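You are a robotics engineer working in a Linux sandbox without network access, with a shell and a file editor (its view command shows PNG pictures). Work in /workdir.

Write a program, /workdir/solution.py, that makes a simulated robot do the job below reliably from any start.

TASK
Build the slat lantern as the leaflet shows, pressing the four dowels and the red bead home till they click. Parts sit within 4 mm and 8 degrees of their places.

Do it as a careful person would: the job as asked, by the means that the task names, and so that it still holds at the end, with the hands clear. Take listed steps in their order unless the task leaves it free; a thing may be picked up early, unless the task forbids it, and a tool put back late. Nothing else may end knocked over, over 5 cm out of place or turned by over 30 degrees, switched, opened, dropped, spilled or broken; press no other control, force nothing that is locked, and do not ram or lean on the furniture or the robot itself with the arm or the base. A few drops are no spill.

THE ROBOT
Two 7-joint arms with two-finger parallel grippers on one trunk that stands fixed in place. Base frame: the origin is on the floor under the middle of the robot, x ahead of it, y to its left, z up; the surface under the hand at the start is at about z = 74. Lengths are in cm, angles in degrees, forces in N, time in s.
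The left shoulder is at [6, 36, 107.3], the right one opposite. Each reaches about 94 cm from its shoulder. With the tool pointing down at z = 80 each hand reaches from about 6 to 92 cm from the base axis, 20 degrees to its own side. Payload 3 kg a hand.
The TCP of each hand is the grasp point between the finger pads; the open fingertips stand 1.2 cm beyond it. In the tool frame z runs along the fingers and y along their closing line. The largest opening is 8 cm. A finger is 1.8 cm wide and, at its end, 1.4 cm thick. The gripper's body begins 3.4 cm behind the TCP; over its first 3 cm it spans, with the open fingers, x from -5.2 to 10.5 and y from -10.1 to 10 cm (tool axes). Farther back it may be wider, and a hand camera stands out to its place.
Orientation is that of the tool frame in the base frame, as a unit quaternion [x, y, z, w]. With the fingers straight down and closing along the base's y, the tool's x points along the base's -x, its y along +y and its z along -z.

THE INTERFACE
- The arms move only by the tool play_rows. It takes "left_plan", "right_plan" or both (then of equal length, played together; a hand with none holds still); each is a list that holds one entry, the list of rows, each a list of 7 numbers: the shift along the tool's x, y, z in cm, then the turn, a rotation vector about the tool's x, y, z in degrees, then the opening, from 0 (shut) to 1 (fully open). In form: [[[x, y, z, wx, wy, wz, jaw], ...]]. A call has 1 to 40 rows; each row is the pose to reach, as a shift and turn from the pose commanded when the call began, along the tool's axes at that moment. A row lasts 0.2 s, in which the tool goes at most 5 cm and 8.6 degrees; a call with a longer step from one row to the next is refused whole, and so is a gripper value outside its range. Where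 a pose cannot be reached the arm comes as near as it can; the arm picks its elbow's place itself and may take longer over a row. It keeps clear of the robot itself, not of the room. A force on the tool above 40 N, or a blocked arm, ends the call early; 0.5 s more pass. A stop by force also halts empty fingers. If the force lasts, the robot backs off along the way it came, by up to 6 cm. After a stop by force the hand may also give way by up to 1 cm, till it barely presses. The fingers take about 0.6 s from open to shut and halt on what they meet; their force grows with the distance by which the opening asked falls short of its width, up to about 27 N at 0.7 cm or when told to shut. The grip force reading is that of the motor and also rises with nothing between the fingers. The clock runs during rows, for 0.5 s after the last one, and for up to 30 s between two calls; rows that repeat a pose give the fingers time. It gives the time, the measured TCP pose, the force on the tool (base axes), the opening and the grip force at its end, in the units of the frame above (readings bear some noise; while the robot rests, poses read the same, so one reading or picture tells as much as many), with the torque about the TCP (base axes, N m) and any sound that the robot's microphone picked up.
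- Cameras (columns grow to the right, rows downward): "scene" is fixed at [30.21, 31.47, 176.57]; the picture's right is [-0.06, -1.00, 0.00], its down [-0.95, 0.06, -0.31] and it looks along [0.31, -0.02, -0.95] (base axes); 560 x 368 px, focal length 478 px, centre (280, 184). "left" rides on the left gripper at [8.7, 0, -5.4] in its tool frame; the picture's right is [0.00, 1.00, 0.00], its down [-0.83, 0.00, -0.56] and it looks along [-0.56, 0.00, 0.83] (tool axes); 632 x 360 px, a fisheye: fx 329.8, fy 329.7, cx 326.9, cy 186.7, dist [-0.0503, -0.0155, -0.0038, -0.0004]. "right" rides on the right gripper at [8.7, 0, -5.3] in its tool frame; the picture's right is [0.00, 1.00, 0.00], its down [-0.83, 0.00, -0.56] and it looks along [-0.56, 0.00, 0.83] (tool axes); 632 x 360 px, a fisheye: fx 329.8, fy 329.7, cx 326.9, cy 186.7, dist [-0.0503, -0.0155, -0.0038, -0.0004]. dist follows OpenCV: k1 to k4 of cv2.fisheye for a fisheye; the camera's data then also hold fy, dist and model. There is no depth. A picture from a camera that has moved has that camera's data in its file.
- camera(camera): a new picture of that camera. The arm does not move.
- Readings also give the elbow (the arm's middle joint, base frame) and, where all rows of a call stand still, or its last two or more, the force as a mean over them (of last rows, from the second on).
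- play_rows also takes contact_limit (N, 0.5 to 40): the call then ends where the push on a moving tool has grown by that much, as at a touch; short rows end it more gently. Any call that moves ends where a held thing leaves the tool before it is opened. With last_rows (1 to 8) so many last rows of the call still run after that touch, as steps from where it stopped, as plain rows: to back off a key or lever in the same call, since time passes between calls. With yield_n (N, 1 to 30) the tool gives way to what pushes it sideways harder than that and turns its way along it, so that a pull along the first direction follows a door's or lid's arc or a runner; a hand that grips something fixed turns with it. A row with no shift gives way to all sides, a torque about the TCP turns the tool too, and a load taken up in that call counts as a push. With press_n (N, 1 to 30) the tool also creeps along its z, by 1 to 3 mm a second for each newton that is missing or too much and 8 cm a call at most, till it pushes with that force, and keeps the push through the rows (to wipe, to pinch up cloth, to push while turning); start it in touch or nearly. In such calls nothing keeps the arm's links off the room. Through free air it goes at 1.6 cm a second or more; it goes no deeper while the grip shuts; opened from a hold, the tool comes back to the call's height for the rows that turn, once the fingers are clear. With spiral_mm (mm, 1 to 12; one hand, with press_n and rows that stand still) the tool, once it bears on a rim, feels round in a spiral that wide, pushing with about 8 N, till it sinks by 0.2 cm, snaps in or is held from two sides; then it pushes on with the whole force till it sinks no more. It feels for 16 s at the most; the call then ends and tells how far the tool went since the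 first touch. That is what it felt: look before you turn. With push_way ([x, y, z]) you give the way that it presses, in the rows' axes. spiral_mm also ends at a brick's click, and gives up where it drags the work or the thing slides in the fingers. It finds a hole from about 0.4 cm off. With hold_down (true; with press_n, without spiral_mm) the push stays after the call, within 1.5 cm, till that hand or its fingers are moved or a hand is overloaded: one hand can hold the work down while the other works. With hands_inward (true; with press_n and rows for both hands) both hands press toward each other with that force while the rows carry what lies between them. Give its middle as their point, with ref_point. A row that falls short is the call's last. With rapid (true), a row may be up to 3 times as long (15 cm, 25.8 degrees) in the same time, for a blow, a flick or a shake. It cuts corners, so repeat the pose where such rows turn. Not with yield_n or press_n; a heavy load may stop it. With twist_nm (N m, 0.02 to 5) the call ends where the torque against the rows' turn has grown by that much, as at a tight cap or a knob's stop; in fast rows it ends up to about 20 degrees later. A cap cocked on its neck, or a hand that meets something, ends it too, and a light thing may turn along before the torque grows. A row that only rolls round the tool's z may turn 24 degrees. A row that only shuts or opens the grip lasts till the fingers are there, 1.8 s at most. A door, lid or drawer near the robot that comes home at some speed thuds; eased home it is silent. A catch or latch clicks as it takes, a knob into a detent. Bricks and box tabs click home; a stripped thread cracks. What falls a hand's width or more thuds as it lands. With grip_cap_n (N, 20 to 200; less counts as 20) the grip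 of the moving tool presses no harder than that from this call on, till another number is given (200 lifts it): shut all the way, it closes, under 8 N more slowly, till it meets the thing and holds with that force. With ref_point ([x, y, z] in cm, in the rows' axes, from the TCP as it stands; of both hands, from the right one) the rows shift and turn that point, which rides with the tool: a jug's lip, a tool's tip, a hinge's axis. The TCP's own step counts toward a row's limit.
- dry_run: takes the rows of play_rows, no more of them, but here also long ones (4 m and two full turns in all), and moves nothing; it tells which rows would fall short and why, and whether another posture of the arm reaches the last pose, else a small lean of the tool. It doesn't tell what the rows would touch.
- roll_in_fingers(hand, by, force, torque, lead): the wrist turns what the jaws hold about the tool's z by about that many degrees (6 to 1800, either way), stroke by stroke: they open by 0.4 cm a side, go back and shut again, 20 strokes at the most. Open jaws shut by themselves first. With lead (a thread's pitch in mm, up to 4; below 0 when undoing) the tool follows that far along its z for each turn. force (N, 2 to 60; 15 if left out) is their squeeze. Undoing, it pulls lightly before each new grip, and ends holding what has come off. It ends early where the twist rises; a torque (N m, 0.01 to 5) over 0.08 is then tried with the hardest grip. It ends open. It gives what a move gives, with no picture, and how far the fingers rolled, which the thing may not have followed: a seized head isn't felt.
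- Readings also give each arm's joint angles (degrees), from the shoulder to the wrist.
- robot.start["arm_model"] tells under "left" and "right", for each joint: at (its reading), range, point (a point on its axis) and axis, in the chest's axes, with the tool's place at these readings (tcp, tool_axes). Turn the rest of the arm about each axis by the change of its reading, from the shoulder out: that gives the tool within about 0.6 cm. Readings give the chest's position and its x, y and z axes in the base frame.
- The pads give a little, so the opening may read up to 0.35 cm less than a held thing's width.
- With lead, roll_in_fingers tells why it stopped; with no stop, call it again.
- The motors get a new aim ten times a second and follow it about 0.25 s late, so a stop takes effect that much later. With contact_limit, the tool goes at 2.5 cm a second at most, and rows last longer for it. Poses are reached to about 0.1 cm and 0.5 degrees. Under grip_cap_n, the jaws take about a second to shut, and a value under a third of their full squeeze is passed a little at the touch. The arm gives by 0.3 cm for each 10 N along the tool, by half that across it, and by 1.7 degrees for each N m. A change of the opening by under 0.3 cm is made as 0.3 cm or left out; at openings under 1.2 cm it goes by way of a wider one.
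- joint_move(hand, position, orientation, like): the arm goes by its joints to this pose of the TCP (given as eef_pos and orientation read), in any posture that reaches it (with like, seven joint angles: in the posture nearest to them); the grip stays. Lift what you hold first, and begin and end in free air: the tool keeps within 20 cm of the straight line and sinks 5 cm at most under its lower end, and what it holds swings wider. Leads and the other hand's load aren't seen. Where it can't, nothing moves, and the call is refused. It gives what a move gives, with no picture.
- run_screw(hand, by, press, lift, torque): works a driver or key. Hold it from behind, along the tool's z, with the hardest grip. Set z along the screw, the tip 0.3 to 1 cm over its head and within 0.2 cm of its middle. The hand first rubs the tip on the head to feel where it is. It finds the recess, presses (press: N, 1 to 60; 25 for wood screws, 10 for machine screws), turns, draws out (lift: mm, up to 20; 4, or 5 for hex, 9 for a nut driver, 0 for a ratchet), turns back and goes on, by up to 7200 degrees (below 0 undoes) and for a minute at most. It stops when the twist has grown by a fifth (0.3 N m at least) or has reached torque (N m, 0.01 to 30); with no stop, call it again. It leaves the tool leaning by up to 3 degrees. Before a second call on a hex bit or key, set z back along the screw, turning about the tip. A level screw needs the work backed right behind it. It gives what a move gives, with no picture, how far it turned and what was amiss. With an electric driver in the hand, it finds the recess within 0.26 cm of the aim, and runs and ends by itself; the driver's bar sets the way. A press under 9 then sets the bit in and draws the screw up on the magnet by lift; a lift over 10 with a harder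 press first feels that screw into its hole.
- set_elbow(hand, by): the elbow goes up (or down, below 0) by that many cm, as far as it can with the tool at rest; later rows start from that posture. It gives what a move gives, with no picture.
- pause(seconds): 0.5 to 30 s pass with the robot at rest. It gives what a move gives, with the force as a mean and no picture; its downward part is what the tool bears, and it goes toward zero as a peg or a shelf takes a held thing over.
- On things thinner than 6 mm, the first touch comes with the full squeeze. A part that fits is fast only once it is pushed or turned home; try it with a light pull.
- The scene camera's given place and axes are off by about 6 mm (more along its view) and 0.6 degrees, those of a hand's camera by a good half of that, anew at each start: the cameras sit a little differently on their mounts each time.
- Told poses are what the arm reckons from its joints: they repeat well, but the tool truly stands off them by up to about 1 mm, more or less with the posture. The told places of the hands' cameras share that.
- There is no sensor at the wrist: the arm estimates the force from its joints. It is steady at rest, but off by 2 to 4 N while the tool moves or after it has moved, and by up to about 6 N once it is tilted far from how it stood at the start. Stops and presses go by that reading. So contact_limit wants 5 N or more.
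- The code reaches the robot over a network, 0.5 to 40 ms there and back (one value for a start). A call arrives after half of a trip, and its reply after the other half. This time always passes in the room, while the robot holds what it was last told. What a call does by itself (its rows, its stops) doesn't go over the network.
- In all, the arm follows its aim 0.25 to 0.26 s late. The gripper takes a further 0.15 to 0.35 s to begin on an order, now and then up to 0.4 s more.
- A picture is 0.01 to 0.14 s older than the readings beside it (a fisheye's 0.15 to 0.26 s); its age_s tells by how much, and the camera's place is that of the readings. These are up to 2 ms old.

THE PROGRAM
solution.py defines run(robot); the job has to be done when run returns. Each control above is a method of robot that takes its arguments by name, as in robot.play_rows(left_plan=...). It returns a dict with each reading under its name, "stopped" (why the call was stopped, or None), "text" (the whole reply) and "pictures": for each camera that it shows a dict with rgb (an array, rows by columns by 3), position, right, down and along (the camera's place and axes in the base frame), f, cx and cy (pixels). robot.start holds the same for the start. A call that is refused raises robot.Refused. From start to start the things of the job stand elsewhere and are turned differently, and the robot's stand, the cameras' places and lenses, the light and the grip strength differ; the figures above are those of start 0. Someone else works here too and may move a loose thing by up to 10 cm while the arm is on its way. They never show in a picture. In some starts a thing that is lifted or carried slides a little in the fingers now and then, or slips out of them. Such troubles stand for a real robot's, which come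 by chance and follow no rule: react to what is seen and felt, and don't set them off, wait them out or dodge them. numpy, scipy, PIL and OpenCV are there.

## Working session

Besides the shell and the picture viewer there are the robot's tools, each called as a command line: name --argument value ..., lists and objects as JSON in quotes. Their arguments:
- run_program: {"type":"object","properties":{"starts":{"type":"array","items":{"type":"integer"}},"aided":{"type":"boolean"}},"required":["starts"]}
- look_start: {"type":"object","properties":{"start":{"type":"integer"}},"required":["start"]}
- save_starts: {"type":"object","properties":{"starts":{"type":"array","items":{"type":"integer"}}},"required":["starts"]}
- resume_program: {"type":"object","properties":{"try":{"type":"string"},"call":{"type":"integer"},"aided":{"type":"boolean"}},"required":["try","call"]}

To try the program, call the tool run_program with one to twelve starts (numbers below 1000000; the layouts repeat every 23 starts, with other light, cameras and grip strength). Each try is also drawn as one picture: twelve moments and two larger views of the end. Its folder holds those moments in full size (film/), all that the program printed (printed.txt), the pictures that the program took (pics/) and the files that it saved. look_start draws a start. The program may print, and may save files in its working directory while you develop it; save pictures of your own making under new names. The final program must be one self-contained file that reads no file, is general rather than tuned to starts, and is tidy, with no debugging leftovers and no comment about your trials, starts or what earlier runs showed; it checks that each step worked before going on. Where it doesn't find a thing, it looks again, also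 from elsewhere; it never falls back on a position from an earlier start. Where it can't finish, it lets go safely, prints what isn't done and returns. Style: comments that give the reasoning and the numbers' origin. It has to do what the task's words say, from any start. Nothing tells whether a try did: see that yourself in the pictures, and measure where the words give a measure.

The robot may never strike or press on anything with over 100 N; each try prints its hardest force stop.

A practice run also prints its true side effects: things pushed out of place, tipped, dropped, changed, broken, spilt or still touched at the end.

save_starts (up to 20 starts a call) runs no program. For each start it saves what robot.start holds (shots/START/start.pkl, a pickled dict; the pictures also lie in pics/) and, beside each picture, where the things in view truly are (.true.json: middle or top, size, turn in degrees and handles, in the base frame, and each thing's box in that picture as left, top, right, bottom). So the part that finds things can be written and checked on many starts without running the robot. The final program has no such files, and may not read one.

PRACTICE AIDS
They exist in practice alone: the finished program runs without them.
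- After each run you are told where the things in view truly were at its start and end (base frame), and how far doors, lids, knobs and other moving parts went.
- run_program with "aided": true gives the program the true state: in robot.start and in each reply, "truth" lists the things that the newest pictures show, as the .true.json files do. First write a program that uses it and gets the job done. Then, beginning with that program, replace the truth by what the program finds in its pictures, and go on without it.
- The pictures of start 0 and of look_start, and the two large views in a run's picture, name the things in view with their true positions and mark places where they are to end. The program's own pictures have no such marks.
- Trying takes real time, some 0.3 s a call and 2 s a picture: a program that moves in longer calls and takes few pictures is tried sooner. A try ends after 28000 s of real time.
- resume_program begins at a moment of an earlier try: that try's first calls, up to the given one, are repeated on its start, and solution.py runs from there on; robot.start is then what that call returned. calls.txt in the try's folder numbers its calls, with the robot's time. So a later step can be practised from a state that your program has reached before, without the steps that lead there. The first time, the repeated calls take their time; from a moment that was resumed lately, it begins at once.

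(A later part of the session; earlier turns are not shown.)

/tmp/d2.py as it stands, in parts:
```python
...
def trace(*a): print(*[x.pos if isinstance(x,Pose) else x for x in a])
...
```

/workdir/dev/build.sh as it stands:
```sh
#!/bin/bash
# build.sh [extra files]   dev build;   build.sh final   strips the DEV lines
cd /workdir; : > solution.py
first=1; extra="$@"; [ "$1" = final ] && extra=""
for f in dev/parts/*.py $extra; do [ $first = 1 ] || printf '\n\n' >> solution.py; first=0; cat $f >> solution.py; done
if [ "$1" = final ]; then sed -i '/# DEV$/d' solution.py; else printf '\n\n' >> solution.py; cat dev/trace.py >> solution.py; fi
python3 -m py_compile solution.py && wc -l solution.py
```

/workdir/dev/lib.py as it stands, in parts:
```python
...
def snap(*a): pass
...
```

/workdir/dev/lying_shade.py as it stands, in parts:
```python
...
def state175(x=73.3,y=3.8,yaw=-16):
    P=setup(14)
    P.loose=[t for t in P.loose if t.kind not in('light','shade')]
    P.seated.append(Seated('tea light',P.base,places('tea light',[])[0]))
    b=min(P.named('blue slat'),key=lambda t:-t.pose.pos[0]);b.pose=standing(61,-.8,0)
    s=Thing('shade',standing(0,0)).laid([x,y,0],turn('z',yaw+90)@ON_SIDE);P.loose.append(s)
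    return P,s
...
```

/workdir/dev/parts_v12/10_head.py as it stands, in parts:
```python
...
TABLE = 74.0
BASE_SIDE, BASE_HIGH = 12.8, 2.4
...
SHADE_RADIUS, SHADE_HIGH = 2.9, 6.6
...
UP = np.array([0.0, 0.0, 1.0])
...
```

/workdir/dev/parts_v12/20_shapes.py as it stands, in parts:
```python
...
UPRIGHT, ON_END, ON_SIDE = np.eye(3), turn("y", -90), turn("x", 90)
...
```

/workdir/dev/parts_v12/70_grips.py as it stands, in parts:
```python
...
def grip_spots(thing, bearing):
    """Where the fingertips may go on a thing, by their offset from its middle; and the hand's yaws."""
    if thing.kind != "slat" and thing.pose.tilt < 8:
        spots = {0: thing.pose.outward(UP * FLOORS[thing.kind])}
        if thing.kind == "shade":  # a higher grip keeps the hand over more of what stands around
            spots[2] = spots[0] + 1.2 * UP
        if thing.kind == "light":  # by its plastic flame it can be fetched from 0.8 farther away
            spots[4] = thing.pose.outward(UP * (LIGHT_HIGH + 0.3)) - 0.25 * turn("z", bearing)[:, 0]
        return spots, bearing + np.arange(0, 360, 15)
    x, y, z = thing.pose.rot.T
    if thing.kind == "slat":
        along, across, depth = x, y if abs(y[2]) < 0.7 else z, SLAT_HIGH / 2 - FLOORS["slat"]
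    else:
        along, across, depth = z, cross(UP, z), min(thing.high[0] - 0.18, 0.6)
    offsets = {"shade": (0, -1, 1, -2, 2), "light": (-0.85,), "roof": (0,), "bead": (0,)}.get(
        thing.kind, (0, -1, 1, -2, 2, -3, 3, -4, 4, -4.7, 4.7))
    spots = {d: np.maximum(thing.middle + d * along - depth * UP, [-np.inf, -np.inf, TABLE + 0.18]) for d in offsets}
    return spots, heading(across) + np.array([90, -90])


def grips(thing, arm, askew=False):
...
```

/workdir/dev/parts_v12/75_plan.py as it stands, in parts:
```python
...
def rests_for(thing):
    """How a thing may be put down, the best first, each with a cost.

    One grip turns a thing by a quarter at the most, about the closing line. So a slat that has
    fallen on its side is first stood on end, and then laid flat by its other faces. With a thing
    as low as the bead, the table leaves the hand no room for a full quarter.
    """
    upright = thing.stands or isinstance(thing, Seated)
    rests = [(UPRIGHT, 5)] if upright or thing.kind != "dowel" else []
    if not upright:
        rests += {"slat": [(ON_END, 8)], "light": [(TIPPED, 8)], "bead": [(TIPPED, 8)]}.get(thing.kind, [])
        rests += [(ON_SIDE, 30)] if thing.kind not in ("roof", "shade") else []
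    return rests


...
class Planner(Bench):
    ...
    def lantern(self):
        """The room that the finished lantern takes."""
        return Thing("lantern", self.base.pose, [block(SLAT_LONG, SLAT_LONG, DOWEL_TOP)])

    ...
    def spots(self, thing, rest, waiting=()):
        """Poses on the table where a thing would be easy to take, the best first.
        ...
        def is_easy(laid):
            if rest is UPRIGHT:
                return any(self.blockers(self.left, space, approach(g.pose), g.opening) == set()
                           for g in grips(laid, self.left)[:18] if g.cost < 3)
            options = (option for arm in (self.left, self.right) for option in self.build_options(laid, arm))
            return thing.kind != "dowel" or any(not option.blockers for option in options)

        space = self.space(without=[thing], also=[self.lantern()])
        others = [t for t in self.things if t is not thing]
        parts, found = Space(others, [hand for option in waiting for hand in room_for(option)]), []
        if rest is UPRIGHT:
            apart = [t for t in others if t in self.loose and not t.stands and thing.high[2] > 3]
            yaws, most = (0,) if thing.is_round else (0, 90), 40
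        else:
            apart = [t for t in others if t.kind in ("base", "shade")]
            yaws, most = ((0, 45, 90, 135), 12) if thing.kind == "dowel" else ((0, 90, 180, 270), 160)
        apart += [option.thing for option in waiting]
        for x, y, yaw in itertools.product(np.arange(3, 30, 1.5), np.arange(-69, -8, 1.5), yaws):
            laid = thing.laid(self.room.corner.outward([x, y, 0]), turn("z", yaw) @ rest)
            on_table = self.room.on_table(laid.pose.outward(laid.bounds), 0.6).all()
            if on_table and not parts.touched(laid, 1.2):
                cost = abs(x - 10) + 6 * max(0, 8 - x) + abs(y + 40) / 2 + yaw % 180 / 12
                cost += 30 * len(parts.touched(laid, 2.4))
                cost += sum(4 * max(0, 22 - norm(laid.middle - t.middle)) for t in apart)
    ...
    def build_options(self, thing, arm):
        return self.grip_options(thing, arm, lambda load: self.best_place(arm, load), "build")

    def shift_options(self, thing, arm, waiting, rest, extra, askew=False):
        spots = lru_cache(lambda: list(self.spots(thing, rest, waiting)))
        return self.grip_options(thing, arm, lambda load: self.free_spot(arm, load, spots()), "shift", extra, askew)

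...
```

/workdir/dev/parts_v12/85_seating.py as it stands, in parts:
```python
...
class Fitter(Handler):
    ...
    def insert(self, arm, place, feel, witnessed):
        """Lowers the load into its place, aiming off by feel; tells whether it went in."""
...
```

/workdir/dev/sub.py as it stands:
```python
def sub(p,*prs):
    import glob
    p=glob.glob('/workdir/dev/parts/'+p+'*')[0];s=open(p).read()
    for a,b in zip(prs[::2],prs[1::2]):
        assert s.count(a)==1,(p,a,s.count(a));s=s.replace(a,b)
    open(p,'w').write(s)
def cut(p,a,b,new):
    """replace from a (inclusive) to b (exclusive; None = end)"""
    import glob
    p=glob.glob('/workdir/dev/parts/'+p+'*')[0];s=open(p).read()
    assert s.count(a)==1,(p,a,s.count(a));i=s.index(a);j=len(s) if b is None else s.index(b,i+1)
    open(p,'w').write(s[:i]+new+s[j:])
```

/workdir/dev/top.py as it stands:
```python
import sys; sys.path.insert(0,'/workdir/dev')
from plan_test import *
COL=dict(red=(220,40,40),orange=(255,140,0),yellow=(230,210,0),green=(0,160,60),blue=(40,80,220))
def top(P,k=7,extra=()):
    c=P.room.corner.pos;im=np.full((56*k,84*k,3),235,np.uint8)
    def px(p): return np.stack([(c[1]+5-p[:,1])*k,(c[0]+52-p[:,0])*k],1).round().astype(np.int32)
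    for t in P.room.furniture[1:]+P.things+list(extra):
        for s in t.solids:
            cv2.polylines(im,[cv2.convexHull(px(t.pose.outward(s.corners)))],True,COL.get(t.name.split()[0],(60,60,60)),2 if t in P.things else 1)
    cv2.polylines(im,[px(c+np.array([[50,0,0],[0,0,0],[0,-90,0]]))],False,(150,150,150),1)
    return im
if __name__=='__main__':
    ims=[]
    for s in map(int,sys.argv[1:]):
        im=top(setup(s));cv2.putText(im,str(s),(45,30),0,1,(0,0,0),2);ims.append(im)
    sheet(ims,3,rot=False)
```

```bash
cd /workdir && sed -n 195,330p dev/parts/50_finding.py
```

```text
def carve(colour, views, room, known):
    """Points in space that have a colour from all sides and belong to no known thing, each with the
    number of views that show it against another colour."""
    cells = np.mgrid[0:TABLE_DEEP:VOXEL, -OWN_WIDE:2:VOXEL, VOXEL:DOWEL_TOP + 3:VOXEL]
    points = room.corner.outward(cells.reshape(3, -1).T)
    coloured = np.array([sample(view.colour(colour), view.project(points)) > 0.5 for view in views])
    kept = np.flatnonzero(coloured.sum(0) >= 2)
    kept = kept[np.all([t.distance(points[kept]) > 0.3 for t in [*known, *room.furniture[1:]]], 0)]
    alike = [room.leaflet, *(t for t in known if any(s.colour == colour for s in t.solids))]
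    points, (hits, misses) = points[kept], np.zeros((2, len(kept)))
    for view, has_colour in zip(views, coloured[:, kept]):
        eye, seen = view.pose.pos, view.shows(points, [t for t in known if t.kind != "shade"])
        behind = np.any([t.hides(eye, eye + 4 * (points - eye), 0) for t in alike], 0)
        hits, misses = hits + (seen & has_colour & ~behind), misses + (seen & ~has_colour)
    weights = hits - 3 * misses
    best = np.argsort(-weights, kind="stable")[:min((weights >= 1).sum(), 1500)]
    return points[best], weights[best]


def clouds(points, weights, half, radius):
    """The points within a capsule, for the few places where it holds the most weight."""
    chance = np.random.default_rng(0)
    for _ in range(5):
        if len(points) < 8:
            return
        a, b = points[chance.choice(len(points), (2, 3000), p=weights / weights.sum())]
        offsets, axes = points - (a + b)[:, None] / 2, unit(b - a)[:, None]
        inside = norm(offsets - axes * np.clip((offsets * axes).sum(-1, keepdims=True), -half, half)) < radius
        inside = inside[np.argmax(inside @ weights)]
        if inside.sum() >= 8:
            yield points[inside]
        points, weights = points[~inside], weights[~inside]


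def settled(thing):
    """The thing at rest on the table, if it is nearly so."""
    if thing.kind in REVERSIBLE and thing.pose.tilt > 90:
        thing = thing.turned(OVER)
    if thing.is_round and thing.pose.tilt > 8:
        thing = thing.turned(turn("z", heading(thing.pose.rot[2]) - 90))  # its y axis upward
    rot = thing.pose.rot
    axis = np.argmax(np.abs(rot[2]))
    lean = swing(rot[:, axis] * np.sign(rot[2, axis]), UP)
    laid = thing.laid(thing.middle, from_vector(lean) @ rot)
    moved = laid.pose.outward(thing.bounds) - thing.pose.outward(thing.bounds)
    return laid if np.abs(moved[:, 2]).max() < 0.45 else thing


# The half length and the radius of a capsule that holds a part.
CAPSULES = {"slat": (4.8, 1.3), "dowel": (4.8, 0.5), "roof": (0, 8), "bead": (0, 1.4), "shade": (0, 4.4)}


def poses_for(name, views, room, known):
    """Rough poses of a part that may have fallen: from its colour in space, or by heights if it has none."""
    part = Thing(name, Pose())
    lying = [turn("z", yaw) @ ON_SIDE for yaw in range(0, 180, 30)]
    if part.kind in ("light", "shade", "roof"):
        overview = Overview(views, room)
        for rise in (0, SLAT_HIGH, BASE_HIGH):
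            yield from (guess.pose for guess in overview.guesses(name, [], rise))
    if part.kind == "light":  # on its rim, or overturned and propped up by its flame
        spots = [guess.pose.pos + UP * 1.3 for guess in overview.guesses(name, known, 0.6)][:3]
        for spot, tilt, yaw in itertools.product(spots, (90, 138), range(0, 360, 60)):
            yield Pose(spot, turn("z", yaw) @ turn("x", tilt)) @ Pose(-UP * LIGHT_HIGH / 2)
    if part.kind not in CAPSULES:
        return
    colour = "wood" if part.kind == "dowel" else LOOKS[name][0]
    for cloud in clouds(*carve(colour, views, room, known), *CAPSULES[part.kind]):
        longest, _, thinnest = np.linalg.svd(cloud - cloud.mean(0), full_matrices=False)[2]
        along = frame(UP, longest, UP + 0.01).rot
        rots = {"slat": [along @ turn("z", roll) @ ON_END for roll in (0, 30, 60, 90, 135)],
                "dowel": [along],
                "roof": [frame(UP, thinnest * np.sign(thinnest[2]), longest).rot @ turn("z", yaw)
                         for yaw in (0, 30, 60)],
                "bead": [UPRIGHT, *lying], "shade": lying}
        yield from (Pose(cloud.mean(0), rot) @ Pose(-part.centre) for rot in rots[part.kind])


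def find_anyhow(name, views, room, known):
    """Seeks a part that may lie in any way, also on top of others; gives it, or None."""
    def fitted(thing, freedom, reaches):
        others = [*known, room.leaflet]
        return fit(thing, best_views(thing, views, others), freedom, others, reaches)

    def is_possible(thing):
        """It has to be borne by something, and to be clear of all but what it may hang on or stand in."""
        gaps = {t: t.distance(thing.skin()).min() for t in [*known, room.table]}
        sunk = any(gap < -0.35 and t.kind not in ("dowel", "shade") for t, gap in gaps.items())
        twin = any(t.name == name and t.distance(thing.middle) < 0 for t in known)
        if min(gaps.values()) > 0.4 or sunk or twin:
            return False
        if thing.kind == "dowel":
            return is_wood(thing, views, known)
        return thing.kind != "light" or has_flame(thing, best_views(thing, views, known))

    def likelihood(thing):
        """Where it fits as well, a thing is rather taken to stand as it should."""
        score = fitted(thing, freedom_of(thing), (0.3,)) + 0.04 * thing.stands + 0.03 * thing.rests
        if thing.kind == "slat":
            score += 0.4 * hole_evidence(thing, best_views(thing, views, known), known)
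        return score

    guesses = [Thing(name, pose) for pose in poses_for(name, views, room, known)]
    found = find([name], views, room, known) + [
        settled(g) for g in guesses if fitted(g, (1.5, 1.5, 1.5, 20, 20, 20), (1.2, 0.8, 0.5, 0.3)) > enough(g)]
    scored = [(score, t) for score, t in zip(map(likelihood, found), found) if score > enough(t) and is_possible(t)]
    trace("anyhow", name, [(round(float(s), 2), t.middle, round(t.pose.tilt), bool(t.rests)) for s, t in scored])  # DEV
    return max(scored, key=lambda pair: pair[0])[1] if scored else None


def is_mark(name):
    """Things with long, sharp edges serve as marks for the calibration."""
    return name.split()[-1] in ("base", "roof", "rack", "slat")


def calibrate(views, things):
    """Fits the cameras' mounts, together with the marks, to views from several sides."""
    marks = [t for t in things if is_mark(t.name)]
    cameras = list({id(v.camera): v.camera for v in views}.values())
    for reach in (0.8, 0.4, 0.25):
        edges = [Edges(t, v, reach, things) for t in marks for v in views
                 if norm(t.middle - v.pose.pos) < 50]
        adjust(edges, {t: ON_TABLE for t in marks}, cameras)


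def along_grain(base, views, others):
    """The base's pose with its x axis along the grain, where the brightness varies least."""
    spots = np.mgrid[-5.6:5.7:0.4, -5.6:5.7:0.4, 0:1].transpose(1, 2, 3, 0)[:, :, 0]
    bare = (norm(spots) > RING_RADIUS + 0.7) & (np.abs(np.abs(spots[..., :2]) - HOLE).max(-1) > 0.9)
    points, streaks = base.pose.outward(spots + UP * BASE_HIGH), np.zeros(2)
    for view in best_views(base, views, others, 3):
        seen = bare & view.shows(points.reshape(-1, 3), [t for t in others if t is not base]).reshape(bare.shape)
        white = np.where(seen, sample(view.colour("white"), view.project(points)), np.nan)
        streaks += [np.nanmedian(np.abs(w[4:] - 2 * w[2:-2] + w[:-4])) for w in (white, white.T)]
    return base.pose @ Pose(rot=turn("z", 90 * np.argmin(streaks)))
```

```bash
cd /workdir && python3 - <<'E'
import sys; sys.path.insert(0,'dev')
from sub import *
sub('75', '''        rests += [(ON_SIDE, 30)] if thing.kind not in ("roof", "shade") else []
''','''        rests += [(ON_SIDE, 30)] if thing.kind != "roof" else []
''',
'''            options = (option for arm in (self.left, self.right) for option in self.build_options(laid, arm))
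            return thing.kind != "dowel" or any(not option.blockers for option in options)

        space = self.space(without=[thing], also=[self.lantern()])
''','''            if thing.kind == "shade":
                options = (o for arm in arms for o in self.shift_options(laid, arm, (), UPRIGHT, 0))
            else:
                options = (o for arm in arms for o in self.build_options(laid, arm))
            return thing.kind not in ("dowel", "shade") or any(not option.blockers for option in options)

        arms, space = (self.left, self.right), self.space(without=[thing], also=[self.lantern()])
''',
'''((0, 45, 90, 135), 12) if thing.kind == "dowel" else''','''((0, 45, 90, 135), 12) if thing.kind in ("dowel", "shade") else''')
E
cat > /tmp/t3.py <<'E'
import sys; sys.path.insert(0,'/workdir/dev')
from lying_shade import *
from multiprocessing import Pool
def one(a):
    P,s=state175(*a);log=[];t0=time.time()
    try:
        for k in range(6):
            if act(P,'shade',log): break
    except Trouble: pass
    return a,f'{time.time()-t0:.0f}s',' '.join(log)
C=eval(sys.argv[1])
with Pool(2) as p:
    for r in p.imap(one,C): print(*r,flush=True)
E
timeout 560 python3 /tmp/t3.py "[(73.3,3.8,-16),(61,8,0)]"
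```

```text
(73.3, 3.8, -16) 157s SHIFTend:ssp12o2[61 25] SHIFT:ssp-44o2[80 26] ss~
(61, 8, 0) 172s SHIFTside:ss~[61 25] SHIFT:ssp-44o2[80 26] .
```

```bash
cd /workdir && python3 - <<'E'
import sys; sys.path.insert(0,'dev')
from sub import *
sub('70', '''    spots = {d: np.maximum(thing.middle + d * along - depth * UP, [-np.inf, -np.inf, TABLE + 0.18]) for d in offsets}
''','''    spots = {d: np.maximum(thing.middle + d * along - depth * UP, [-np.inf, -np.inf, TABLE + 0.18]) for d in offsets}
    if thing.kind == "shade":  # should it have rolled against the base, the fingertips stay just over that
        spots[3] = thing.middle - (SHADE_RADIUS - BASE_HIGH - 0.2) * UP
''')
sub('75','''            yaws, most = ((0, 45, 90, 135), 12) if thing.kind in ("dowel", "shade") else ((0, 90, 180, 270), 160)
''','''            yaws, most = ((0, 45, 90, 135), 12) if thing.kind in slim else ((0, 90, 180, 270), 160)
''') if 0 else None
E
dev/build.sh && (timeout 3000 python3 /tmp/t3.py "[(73.1,4.9,0),(63.7,14,90),(73,23.8,0),(66,6,40),(74,2,60),(62,18,135)]" > /tmp/t3.out 2>&1 &) ; sleep 1; sed -n 40,56p runs/041_start175/calls.txt
```

```text
2811 solution.py
40 111.8 s camera
41 115.4 s play_rows
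42 117.0 s play_rows
43 119.3 s play_rows
44 119.3 s camera
45 123.3 s play_rows
46 124.9 s play_rows
47 125.8 s play_rows
48 125.8 s camera
49 133.5 s play_rows
50 133.6 s camera
51 134.7 s play_rows
52 136.9 s play_rows
53 138.4 s play_rows
54 140.4 s play_rows
55 140.4 s camera
56 142.3 s play_rows
```

resume_program --try "041_start175" --call 67

```text
start 175: the program ran to its end; ended at 1065 s after 422 calls; force stops 0; side effects: none; picture: runs/042_start175/film.png
truly, at the start (base frame, cm): lantern base middle [73.1, 14.3, 75.5], turned -89.0 degrees; battery tea light middle [60.8, 18.0, 75.7], turned -23.0 degrees; cut bottle shade middle [72.6, 1.1, 77.3], turned -127.0 degrees; red slat middle [60.5, 43.0, 74.7], turned 3.0 degrees; red slat middle [73.9, 44.8, 74.7], turned -130.0 degrees; orange slat middle [59.6, 28.5, 74.7], turned 4.0 degrees; orange slat middle [75.1, 32.6, 74.7], turned 12.0 degrees; yellow slat middle [62.5, 47.7, 74.7], turned -10.0 degrees; yellow slat middle [76.0, 37.5, 74.7], turned 0.0 degrees; green slat middle [59.9, 36.4, 74.7], turned 4.0 degrees; green slat middle [83.6, 45.7, 74.7], turned -78.0 degrees; blue slat middle [61.5, 32.5, 74.7], turned 0.0 degrees; blue slat middle [75.7, 25.2, 74.7], turned -3.0 degrees; lantern roof middle [63.7, -13.5, 75.8], turned 89.0 degrees; dowel middle [79.5, -0.5, 79.5], turned -180.0 degrees; dowel middle [79.5, -4.5, 79.5], turned -180.0 degrees
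truly, at the end (base frame, cm): lantern base middle [73.0, 14.4, 75.5], turned -89.0 degrees; cut bottle shade middle [73.1, 14.4, 79.7], turned -88.0 degrees; red slat middle [77.3, 14.5, 77.1], turned -88.0 degrees; red slat middle [68.7, 14.3, 77.1], turned 91.0 degrees; orange slat middle [73.0, 18.7, 78.6], turned 1.0 degrees; orange slat middle [73.2, 10.1, 78.6], turned 2.0 degrees; yellow slat middle [68.8, 14.3, 80.1], turned -89.0 degrees; yellow slat middle [77.4, 14.5, 80.1], turned -88.0 degrees; green slat middle [73.2, 10.0, 81.6], turned 2.0 degrees; green slat middle [73.0, 18.7, 81.6], turned -179.0 degrees; blue slat middle [77.3, 14.5, 83.1], turned -89.0 degrees; blue slat middle [68.8, 14.3, 83.1], turned -89.0 degrees; lantern roof middle [73.1, 14.4, 85.7], turned 91.0 degrees; dowel middle [68.6, 18.6, 80.1], turned -169.0 degrees; dowel middle [68.8, 10.0, 80.2], turned -164.0 degrees; dowel middle [77.2, 18.8, 80.2], turned -148.0 degrees
The lantern is built.
```

```bash
cd /workdir; cat /tmp/t3.out; grep -n "shade\|TROUBLE" runs/042_start175/trace.txt | cut -c1-220 | head -50; diff -r dev/parts dev/parts_v12
```

```text
(73.1, 4.9, 0) 9s SHIFT:ssRp-44o-1^3[59 19] ss~
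(63.7, 14, 90) 221s SHIFTend:sso3[61 25] SHIFT:ssp-44o2[80 26] .
(73, 23.8, 0) 175s SHIFTside:sso3~[61 25] SHIFT:ssp-44o2[80 26] .
(66, 6, 40) 43s SHIFT:ssp-44o-2LEAP~~~[61 19] .
(74, 2, 60) 578s SHIFT:ddp20[61 20] SHIFT:ddp28~[62 23] SHIFT:ssp-44o-2~~^4[56  7] .
(62, 18, 135) 282s SHIFTside:ss[53 22] SHIFT:ssp-44o2[56  7] .
35:[47] anyhow shade [(0.84, array([73.26,  3.69, 76.9 ]), 90, True), (0.84, array([73.26,  3.69, 76.9 ]), 90, True)]
36:[47] missing shade (70.08,4.57,76.90 r[76.  57.7 57.7]) 90.00
37:[47] ===== shade : shift shade left [70.08  4.57 76.9 ] 0 3 7.30 (61.00,24.90,76.90 r[ 80.9  46.7 -46.7])
39:[52] refit shade 0.63 [ 0.07 -0.02 -0.  ] -0.53
41:[54] gripped shade 5.81 [ 0.6 -0.3  1.4] (3.21,-0.00,0.87 r[ -0.  -89.9  -0. ])
44:[57] load shade 0.79 (-0.17,0.01,-0.04 r[ 0.1  0.5 -0. ])
46:[62] refit shade 0.69 [ 0.12 -0.04  0.  ] -0.76
47:[62] ===== shade : shift shade left [61.12 24.86 76.9 ] -44 2 7.30 (59.50,15.60,74.00 r[  -0.   -0. -135.])
50:[67] refit shade 0.74 [-0.1   0.05 -0.  ] 0.67
52:[69] gripped shade 5.85 [-0.1 -0.7  3.4] (3.45,-0.00,4.53 r[  -0.  -133.8   -0. ])
55:[72] load shade 0.71 (0.09,0.11,-0.24 r[ 0.1 -0.   0. ])
57:[77] refit shade 0.58 [0.07 0.05 0.  ] 0.00
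58:[77] ===== shade : build shade left [59.57 15.65 74.  ] 0 0 7.30 (0.00,0.00,2.40 r[  -0.   -0. -105.])
60:[80] refit shade 0.60 [-0.06  0.11  0.  ] 0.00
62:[82] gripped shade 5.89 [1.  0.6 1.7] (-0.04,-0.00,4.21 r[  -0. -180.   -0.])
66:[85] load shade 0.77 (0.10,-0.13,0.00 r[-0.7 -2.3 -0. ])
70:[87] load shade 0.75 (-0.02,0.00,0.04 r[0.2 0.4 0. ])
74:[92] sits shade 0.68 [0.03 0.06 0.  ] (0.05,-0.03,2.40 r[  -0.   -0. -105.]) top [ 0.05 -0.03  9.  ]
diff -r dev/parts/70_grips.py dev/parts_v12/70_grips.py
50,51d49
<     if thing.kind == "shade":  # should it have rolled against the base, the fingertips stay just over that
<         spots[3] = thing.middle - (SHADE_RADIUS - BASE_HIGH - 0.2) * UP
diff -r dev/parts/75_plan.py dev/parts_v12/75_plan.py
25c25
<         rests += [(ON_SIDE, 30)] if thing.kind != "roof" else []
---
>         rests += [(ON_SIDE, 30)] if thing.kind not in ("roof", "shade") else []
115,119c115,116
<             if thing.kind == "shade":
<                 options = (o for arm in arms for o in self.shift_options(laid, arm, (), UPRIGHT, 0))
<             else:
<                 options = (o for arm in arms for o in self.build_options(laid, arm))
<             return thing.kind not in ("dowel", "shade") or any(not option.blockers for option in options)
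---
>             options = (option for arm in (self.left, self.right) for option in self.build_options(laid, arm))
>             return thing.kind != "dowel" or any(not option.blockers for option in options)
121c118
<         arms, space = (self.left, self.right), self.space(without=[thing], also=[self.lantern()])
---
>         space = self.space(without=[thing], also=[self.lantern()])
129c126
<             yaws, most = ((0, 45, 90, 135), 12) if thing.kind in ("dowel", "shade") else ((0, 90, 180, 270), 160)
---
>             yaws, most = ((0, 45, 90, 135), 12) if thing.kind == "dowel" else ((0, 90, 180, 270), 160)
```

View /workdir/runs/042_start175/film.png

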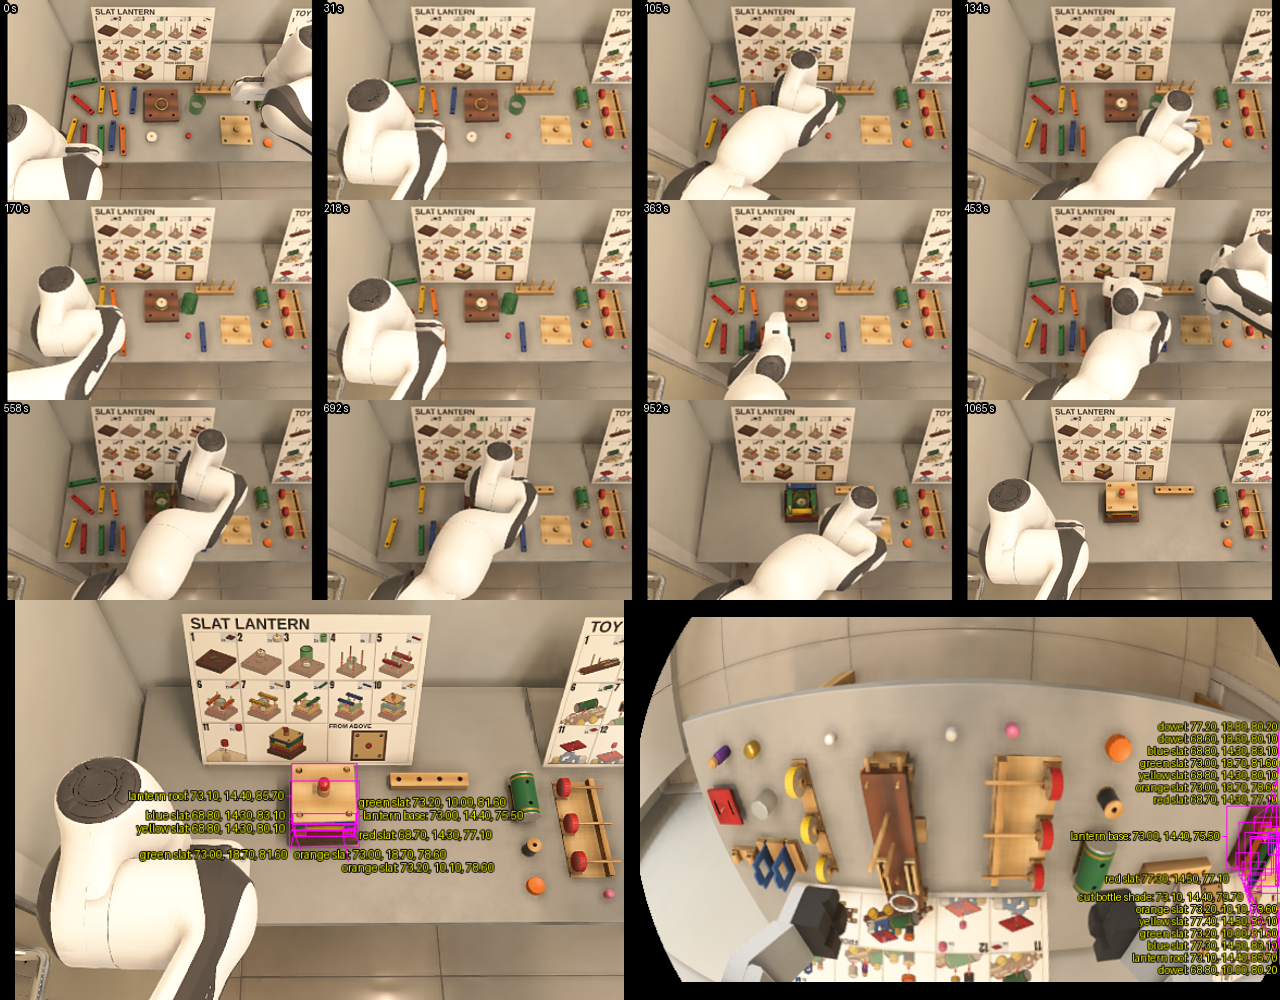

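```bash
cd /workdir && python3 - <<'E'
import sys; sys.path.insert(0,'dev')
from sub import *
sub('75','''            if thing.kind == "shade":
                options = (o for arm in arms for o in self.shift_options(laid, arm, (), UPRIGHT, 0))
            else:
                options = (o for arm in arms for o in self.build_options(laid, arm))
            return thing.kind not in ("dowel", "shade") or any(not option.blockers for option in options)

        arms, space = (self.left, self.right), self.space(without=[thing], also=[self.lantern()])
''','''            return not tall or any(not o.blockers for arm in (self.left, self.right) for o in righting(laid, arm))

        def righting(laid, arm):
            """A dowel is stood up straight into its hole, the shade on the table."""
            if thing.kind == "dowel":
                return self.build_options(laid, arm)
            return self.shift_options(laid, arm, (), UPRIGHT, 0)

        space, tall = self.space(without=[thing], also=[self.lantern()]), thing.kind in ("dowel", "shade")
''',
'''((0, 45, 90, 135), 12) if thing.kind in ("dowel", "shade") else''','''((0, 45, 90, 135), 12) if tall else''',
'''    as low as the bead, the table leaves the hand no room for a full quarter.
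''','''    as low as the bead, the table leaves the hand no room for a full quarter. What lies where the
    hand can't lean far enough is first carried, as it lies, to a roomier spot.
''')
E
sed -n 12,28p dev/parts/75_plan.py; sed -n 104,148p dev/parts/75_plan.py
timeout 500 python3 /tmp/t3.py "[(73.3,3.8,-16),(61,8,45)]"
dev/build.sh final && cp solution.py dev/solution_043.py && rm -rf dev/parts_v13 && cp -r dev/parts dev/parts_v13; grep -c "DEV\|trace(\|snap(" solution.py; awk 'length>120' solution.py | wc -l; grep -n "open(\|pickle\|import " solution.py; diff dev/solution_041.py solution.py
```

```text
def rests_for(thing):
    """How a thing may be put down, the best first, each with a cost.

    One grip turns a thing by a quarter at the most, about the closing line. So a slat that has
    fallen on its side is first stood on end, and then laid flat by its other faces. With a thing
    as low as the bead, the table leaves the hand no room for a full quarter. What lies where the
    hand can't lean far enough is first carried, as it lies, to a roomier spot.
    """
    upright = thing.stands or isinstance(thing, Seated)
    rests = [(UPRIGHT, 5)] if upright or thing.kind != "dowel" else []
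    if not upright:
        rests += {"slat": [(ON_END, 8)], "light": [(TIPPED, 8)], "bead": [(TIPPED, 8)]}.get(thing.kind, [])
        rests += [(ON_SIDE, 30)] if thing.kind != "roof" else []
    return rests


    def spots(self, thing, rest, waiting=()):
        """Poses on the table where a thing would be easy to take, the best first.

        Best are those in the middle of the front but back from its edge, with room for a finger all
        round, and apart from the options that are waiting for the room. To right a thing the hand
        has to lean far over, so what isn't upright is kept apart from what is tall.
        """
        def is_easy(laid):
            if rest is UPRIGHT:
                return any(self.blockers(self.left, space, approach(g.pose), g.opening) == set()
                           for g in grips(laid, self.left)[:18] if g.cost < 3)
            return not tall or any(not o.blockers for arm in (self.left, self.right) for o in righting(laid, arm))

        def righting(laid, arm):
            """A dowel is stood up straight into its hole, the shade on the table."""
            if thing.kind == "dowel":
                return self.build_options(laid, arm)
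            return self.shift_options(laid, arm, (), UPRIGHT, 0)

        space, tall = self.space(without=[thing], also=[self.lantern()]), thing.kind in ("dowel", "shade")
        others = [t for t in self.things if t is not thing]
        parts, found = Space(others, [hand for option in waiting for hand in room_for(option)]), []
        if rest is UPRIGHT:
            apart = [t for t in others if t in self.loose and not t.stands and thing.high[2] > 3]
            yaws, most = (0,) if thing.is_round else (0, 90), 40
        else:
            apart = [t for t in others if t.kind in ("base", "shade")]
            yaws, most = ((0, 45, 90, 135), 12) if tall else ((0, 90, 180, 270), 160)
        apart += [option.thing for option in waiting]
        for x, y, yaw in itertools.product(np.arange(3, 30, 1.5), np.arange(-69, -8, 1.5), yaws):
            laid = thing.laid(self.room.corner.outward([x, y, 0]), turn("z", yaw) @ rest)
            on_table = self.room.on_table(laid.pose.outward(laid.bounds), 0.6).all()
            if on_table and not parts.touched(laid, 1.2):
                cost = abs(x - 10) + 6 * max(0, 8 - x) + abs(y + 40) / 2 + yaw % 180 / 12
                cost += 30 * len(parts.touched(laid, 2.4))
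                cost += sum(4 * max(0, 22 - norm(laid.middle - t.middle)) for t in apart)
                found.append((cost + 100 * (norm(laid.middle - thing.middle) < 6), laid))
        ranked = (laid for _, laid in sorted(found, key=lambda f: f[0]))
        yield from itertools.islice((laid.pose for laid in ranked if is_easy(laid)), most)

    def free_spot(self, arm, load, spots):
        """The first of the spots, turned as suits the hand, where it can put the load down; or None."""
        space, opening = self.space(also=self.other(arm).resting_body()), width_of(load) + 0.8
        for spot in spots:
(73.3, 3.8, -16) 166s SHIFTside:sso3~^3[61 25] SHIFT:ssp-44o2~[80 26] .
(61, 8, 45) 10s SHIFT:ssp-44o2~[61 19] .
2731 solution.py
0
0
14:import copy
15:import itertools
16:import re
17:from collections import Counter, namedtuple
18:from functools import cached_property, lru_cache
20:import cv2
21:import numpy as np
22:from scipy import ndimage
23:from scipy.spatial.transform import Rotation
1709a1710,1711
>     if thing.kind == "shade":  # should it have rolled against the base, the fingertips stay just over that
>         spots[3] = thing.middle - (SHADE_RADIUS - BASE_HIGH - 0.2) * UP
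1918c1920,1921
<     as low as the bead, the table leaves the hand no room for a full quarter.
---
>     as low as the bead, the table leaves the hand no room for a full quarter. What lies where the
>     hand can't lean far enough is first carried, as it lies, to a roomier spot.
1924c1927
<         rests += [(ON_SIDE, 30)] if thing.kind not in ("roof", "shade") else []
---
>         rests += [(ON_SIDE, 30)] if thing.kind != "roof" else []
2014,2015c2017
<             options = (option for arm in (self.left, self.right) for option in self.build_options(laid, arm))
<             return thing.kind != "dowel" or any(not option.blockers for option in options)
---
>             return not tall or any(not o.blockers for arm in (self.left, self.right) for o in righting(laid, arm))
2017c2019,2025
<         space = self.space(without=[thing], also=[self.lantern()])
---
>         def righting(laid, arm):
>             """A dowel is stood up straight into its hole, the shade on the table."""
>             if thing.kind == "dowel":
>                 return self.build_options(laid, arm)
>             return self.shift_options(laid, arm, (), UPRIGHT, 0)
> 
>         space, tall = self.space(without=[thing], also=[self.lantern()]), thing.kind in ("dowel", "shade")
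2025c2033
<             yaws, most = ((0, 45, 90, 135), 12) if thing.kind == "dowel" else ((0, 90, 180, 270), 160)
---
>             yaws, most = ((0, 45, 90, 135), 12) if tall else ((0, 90, 180, 270), 160)
```

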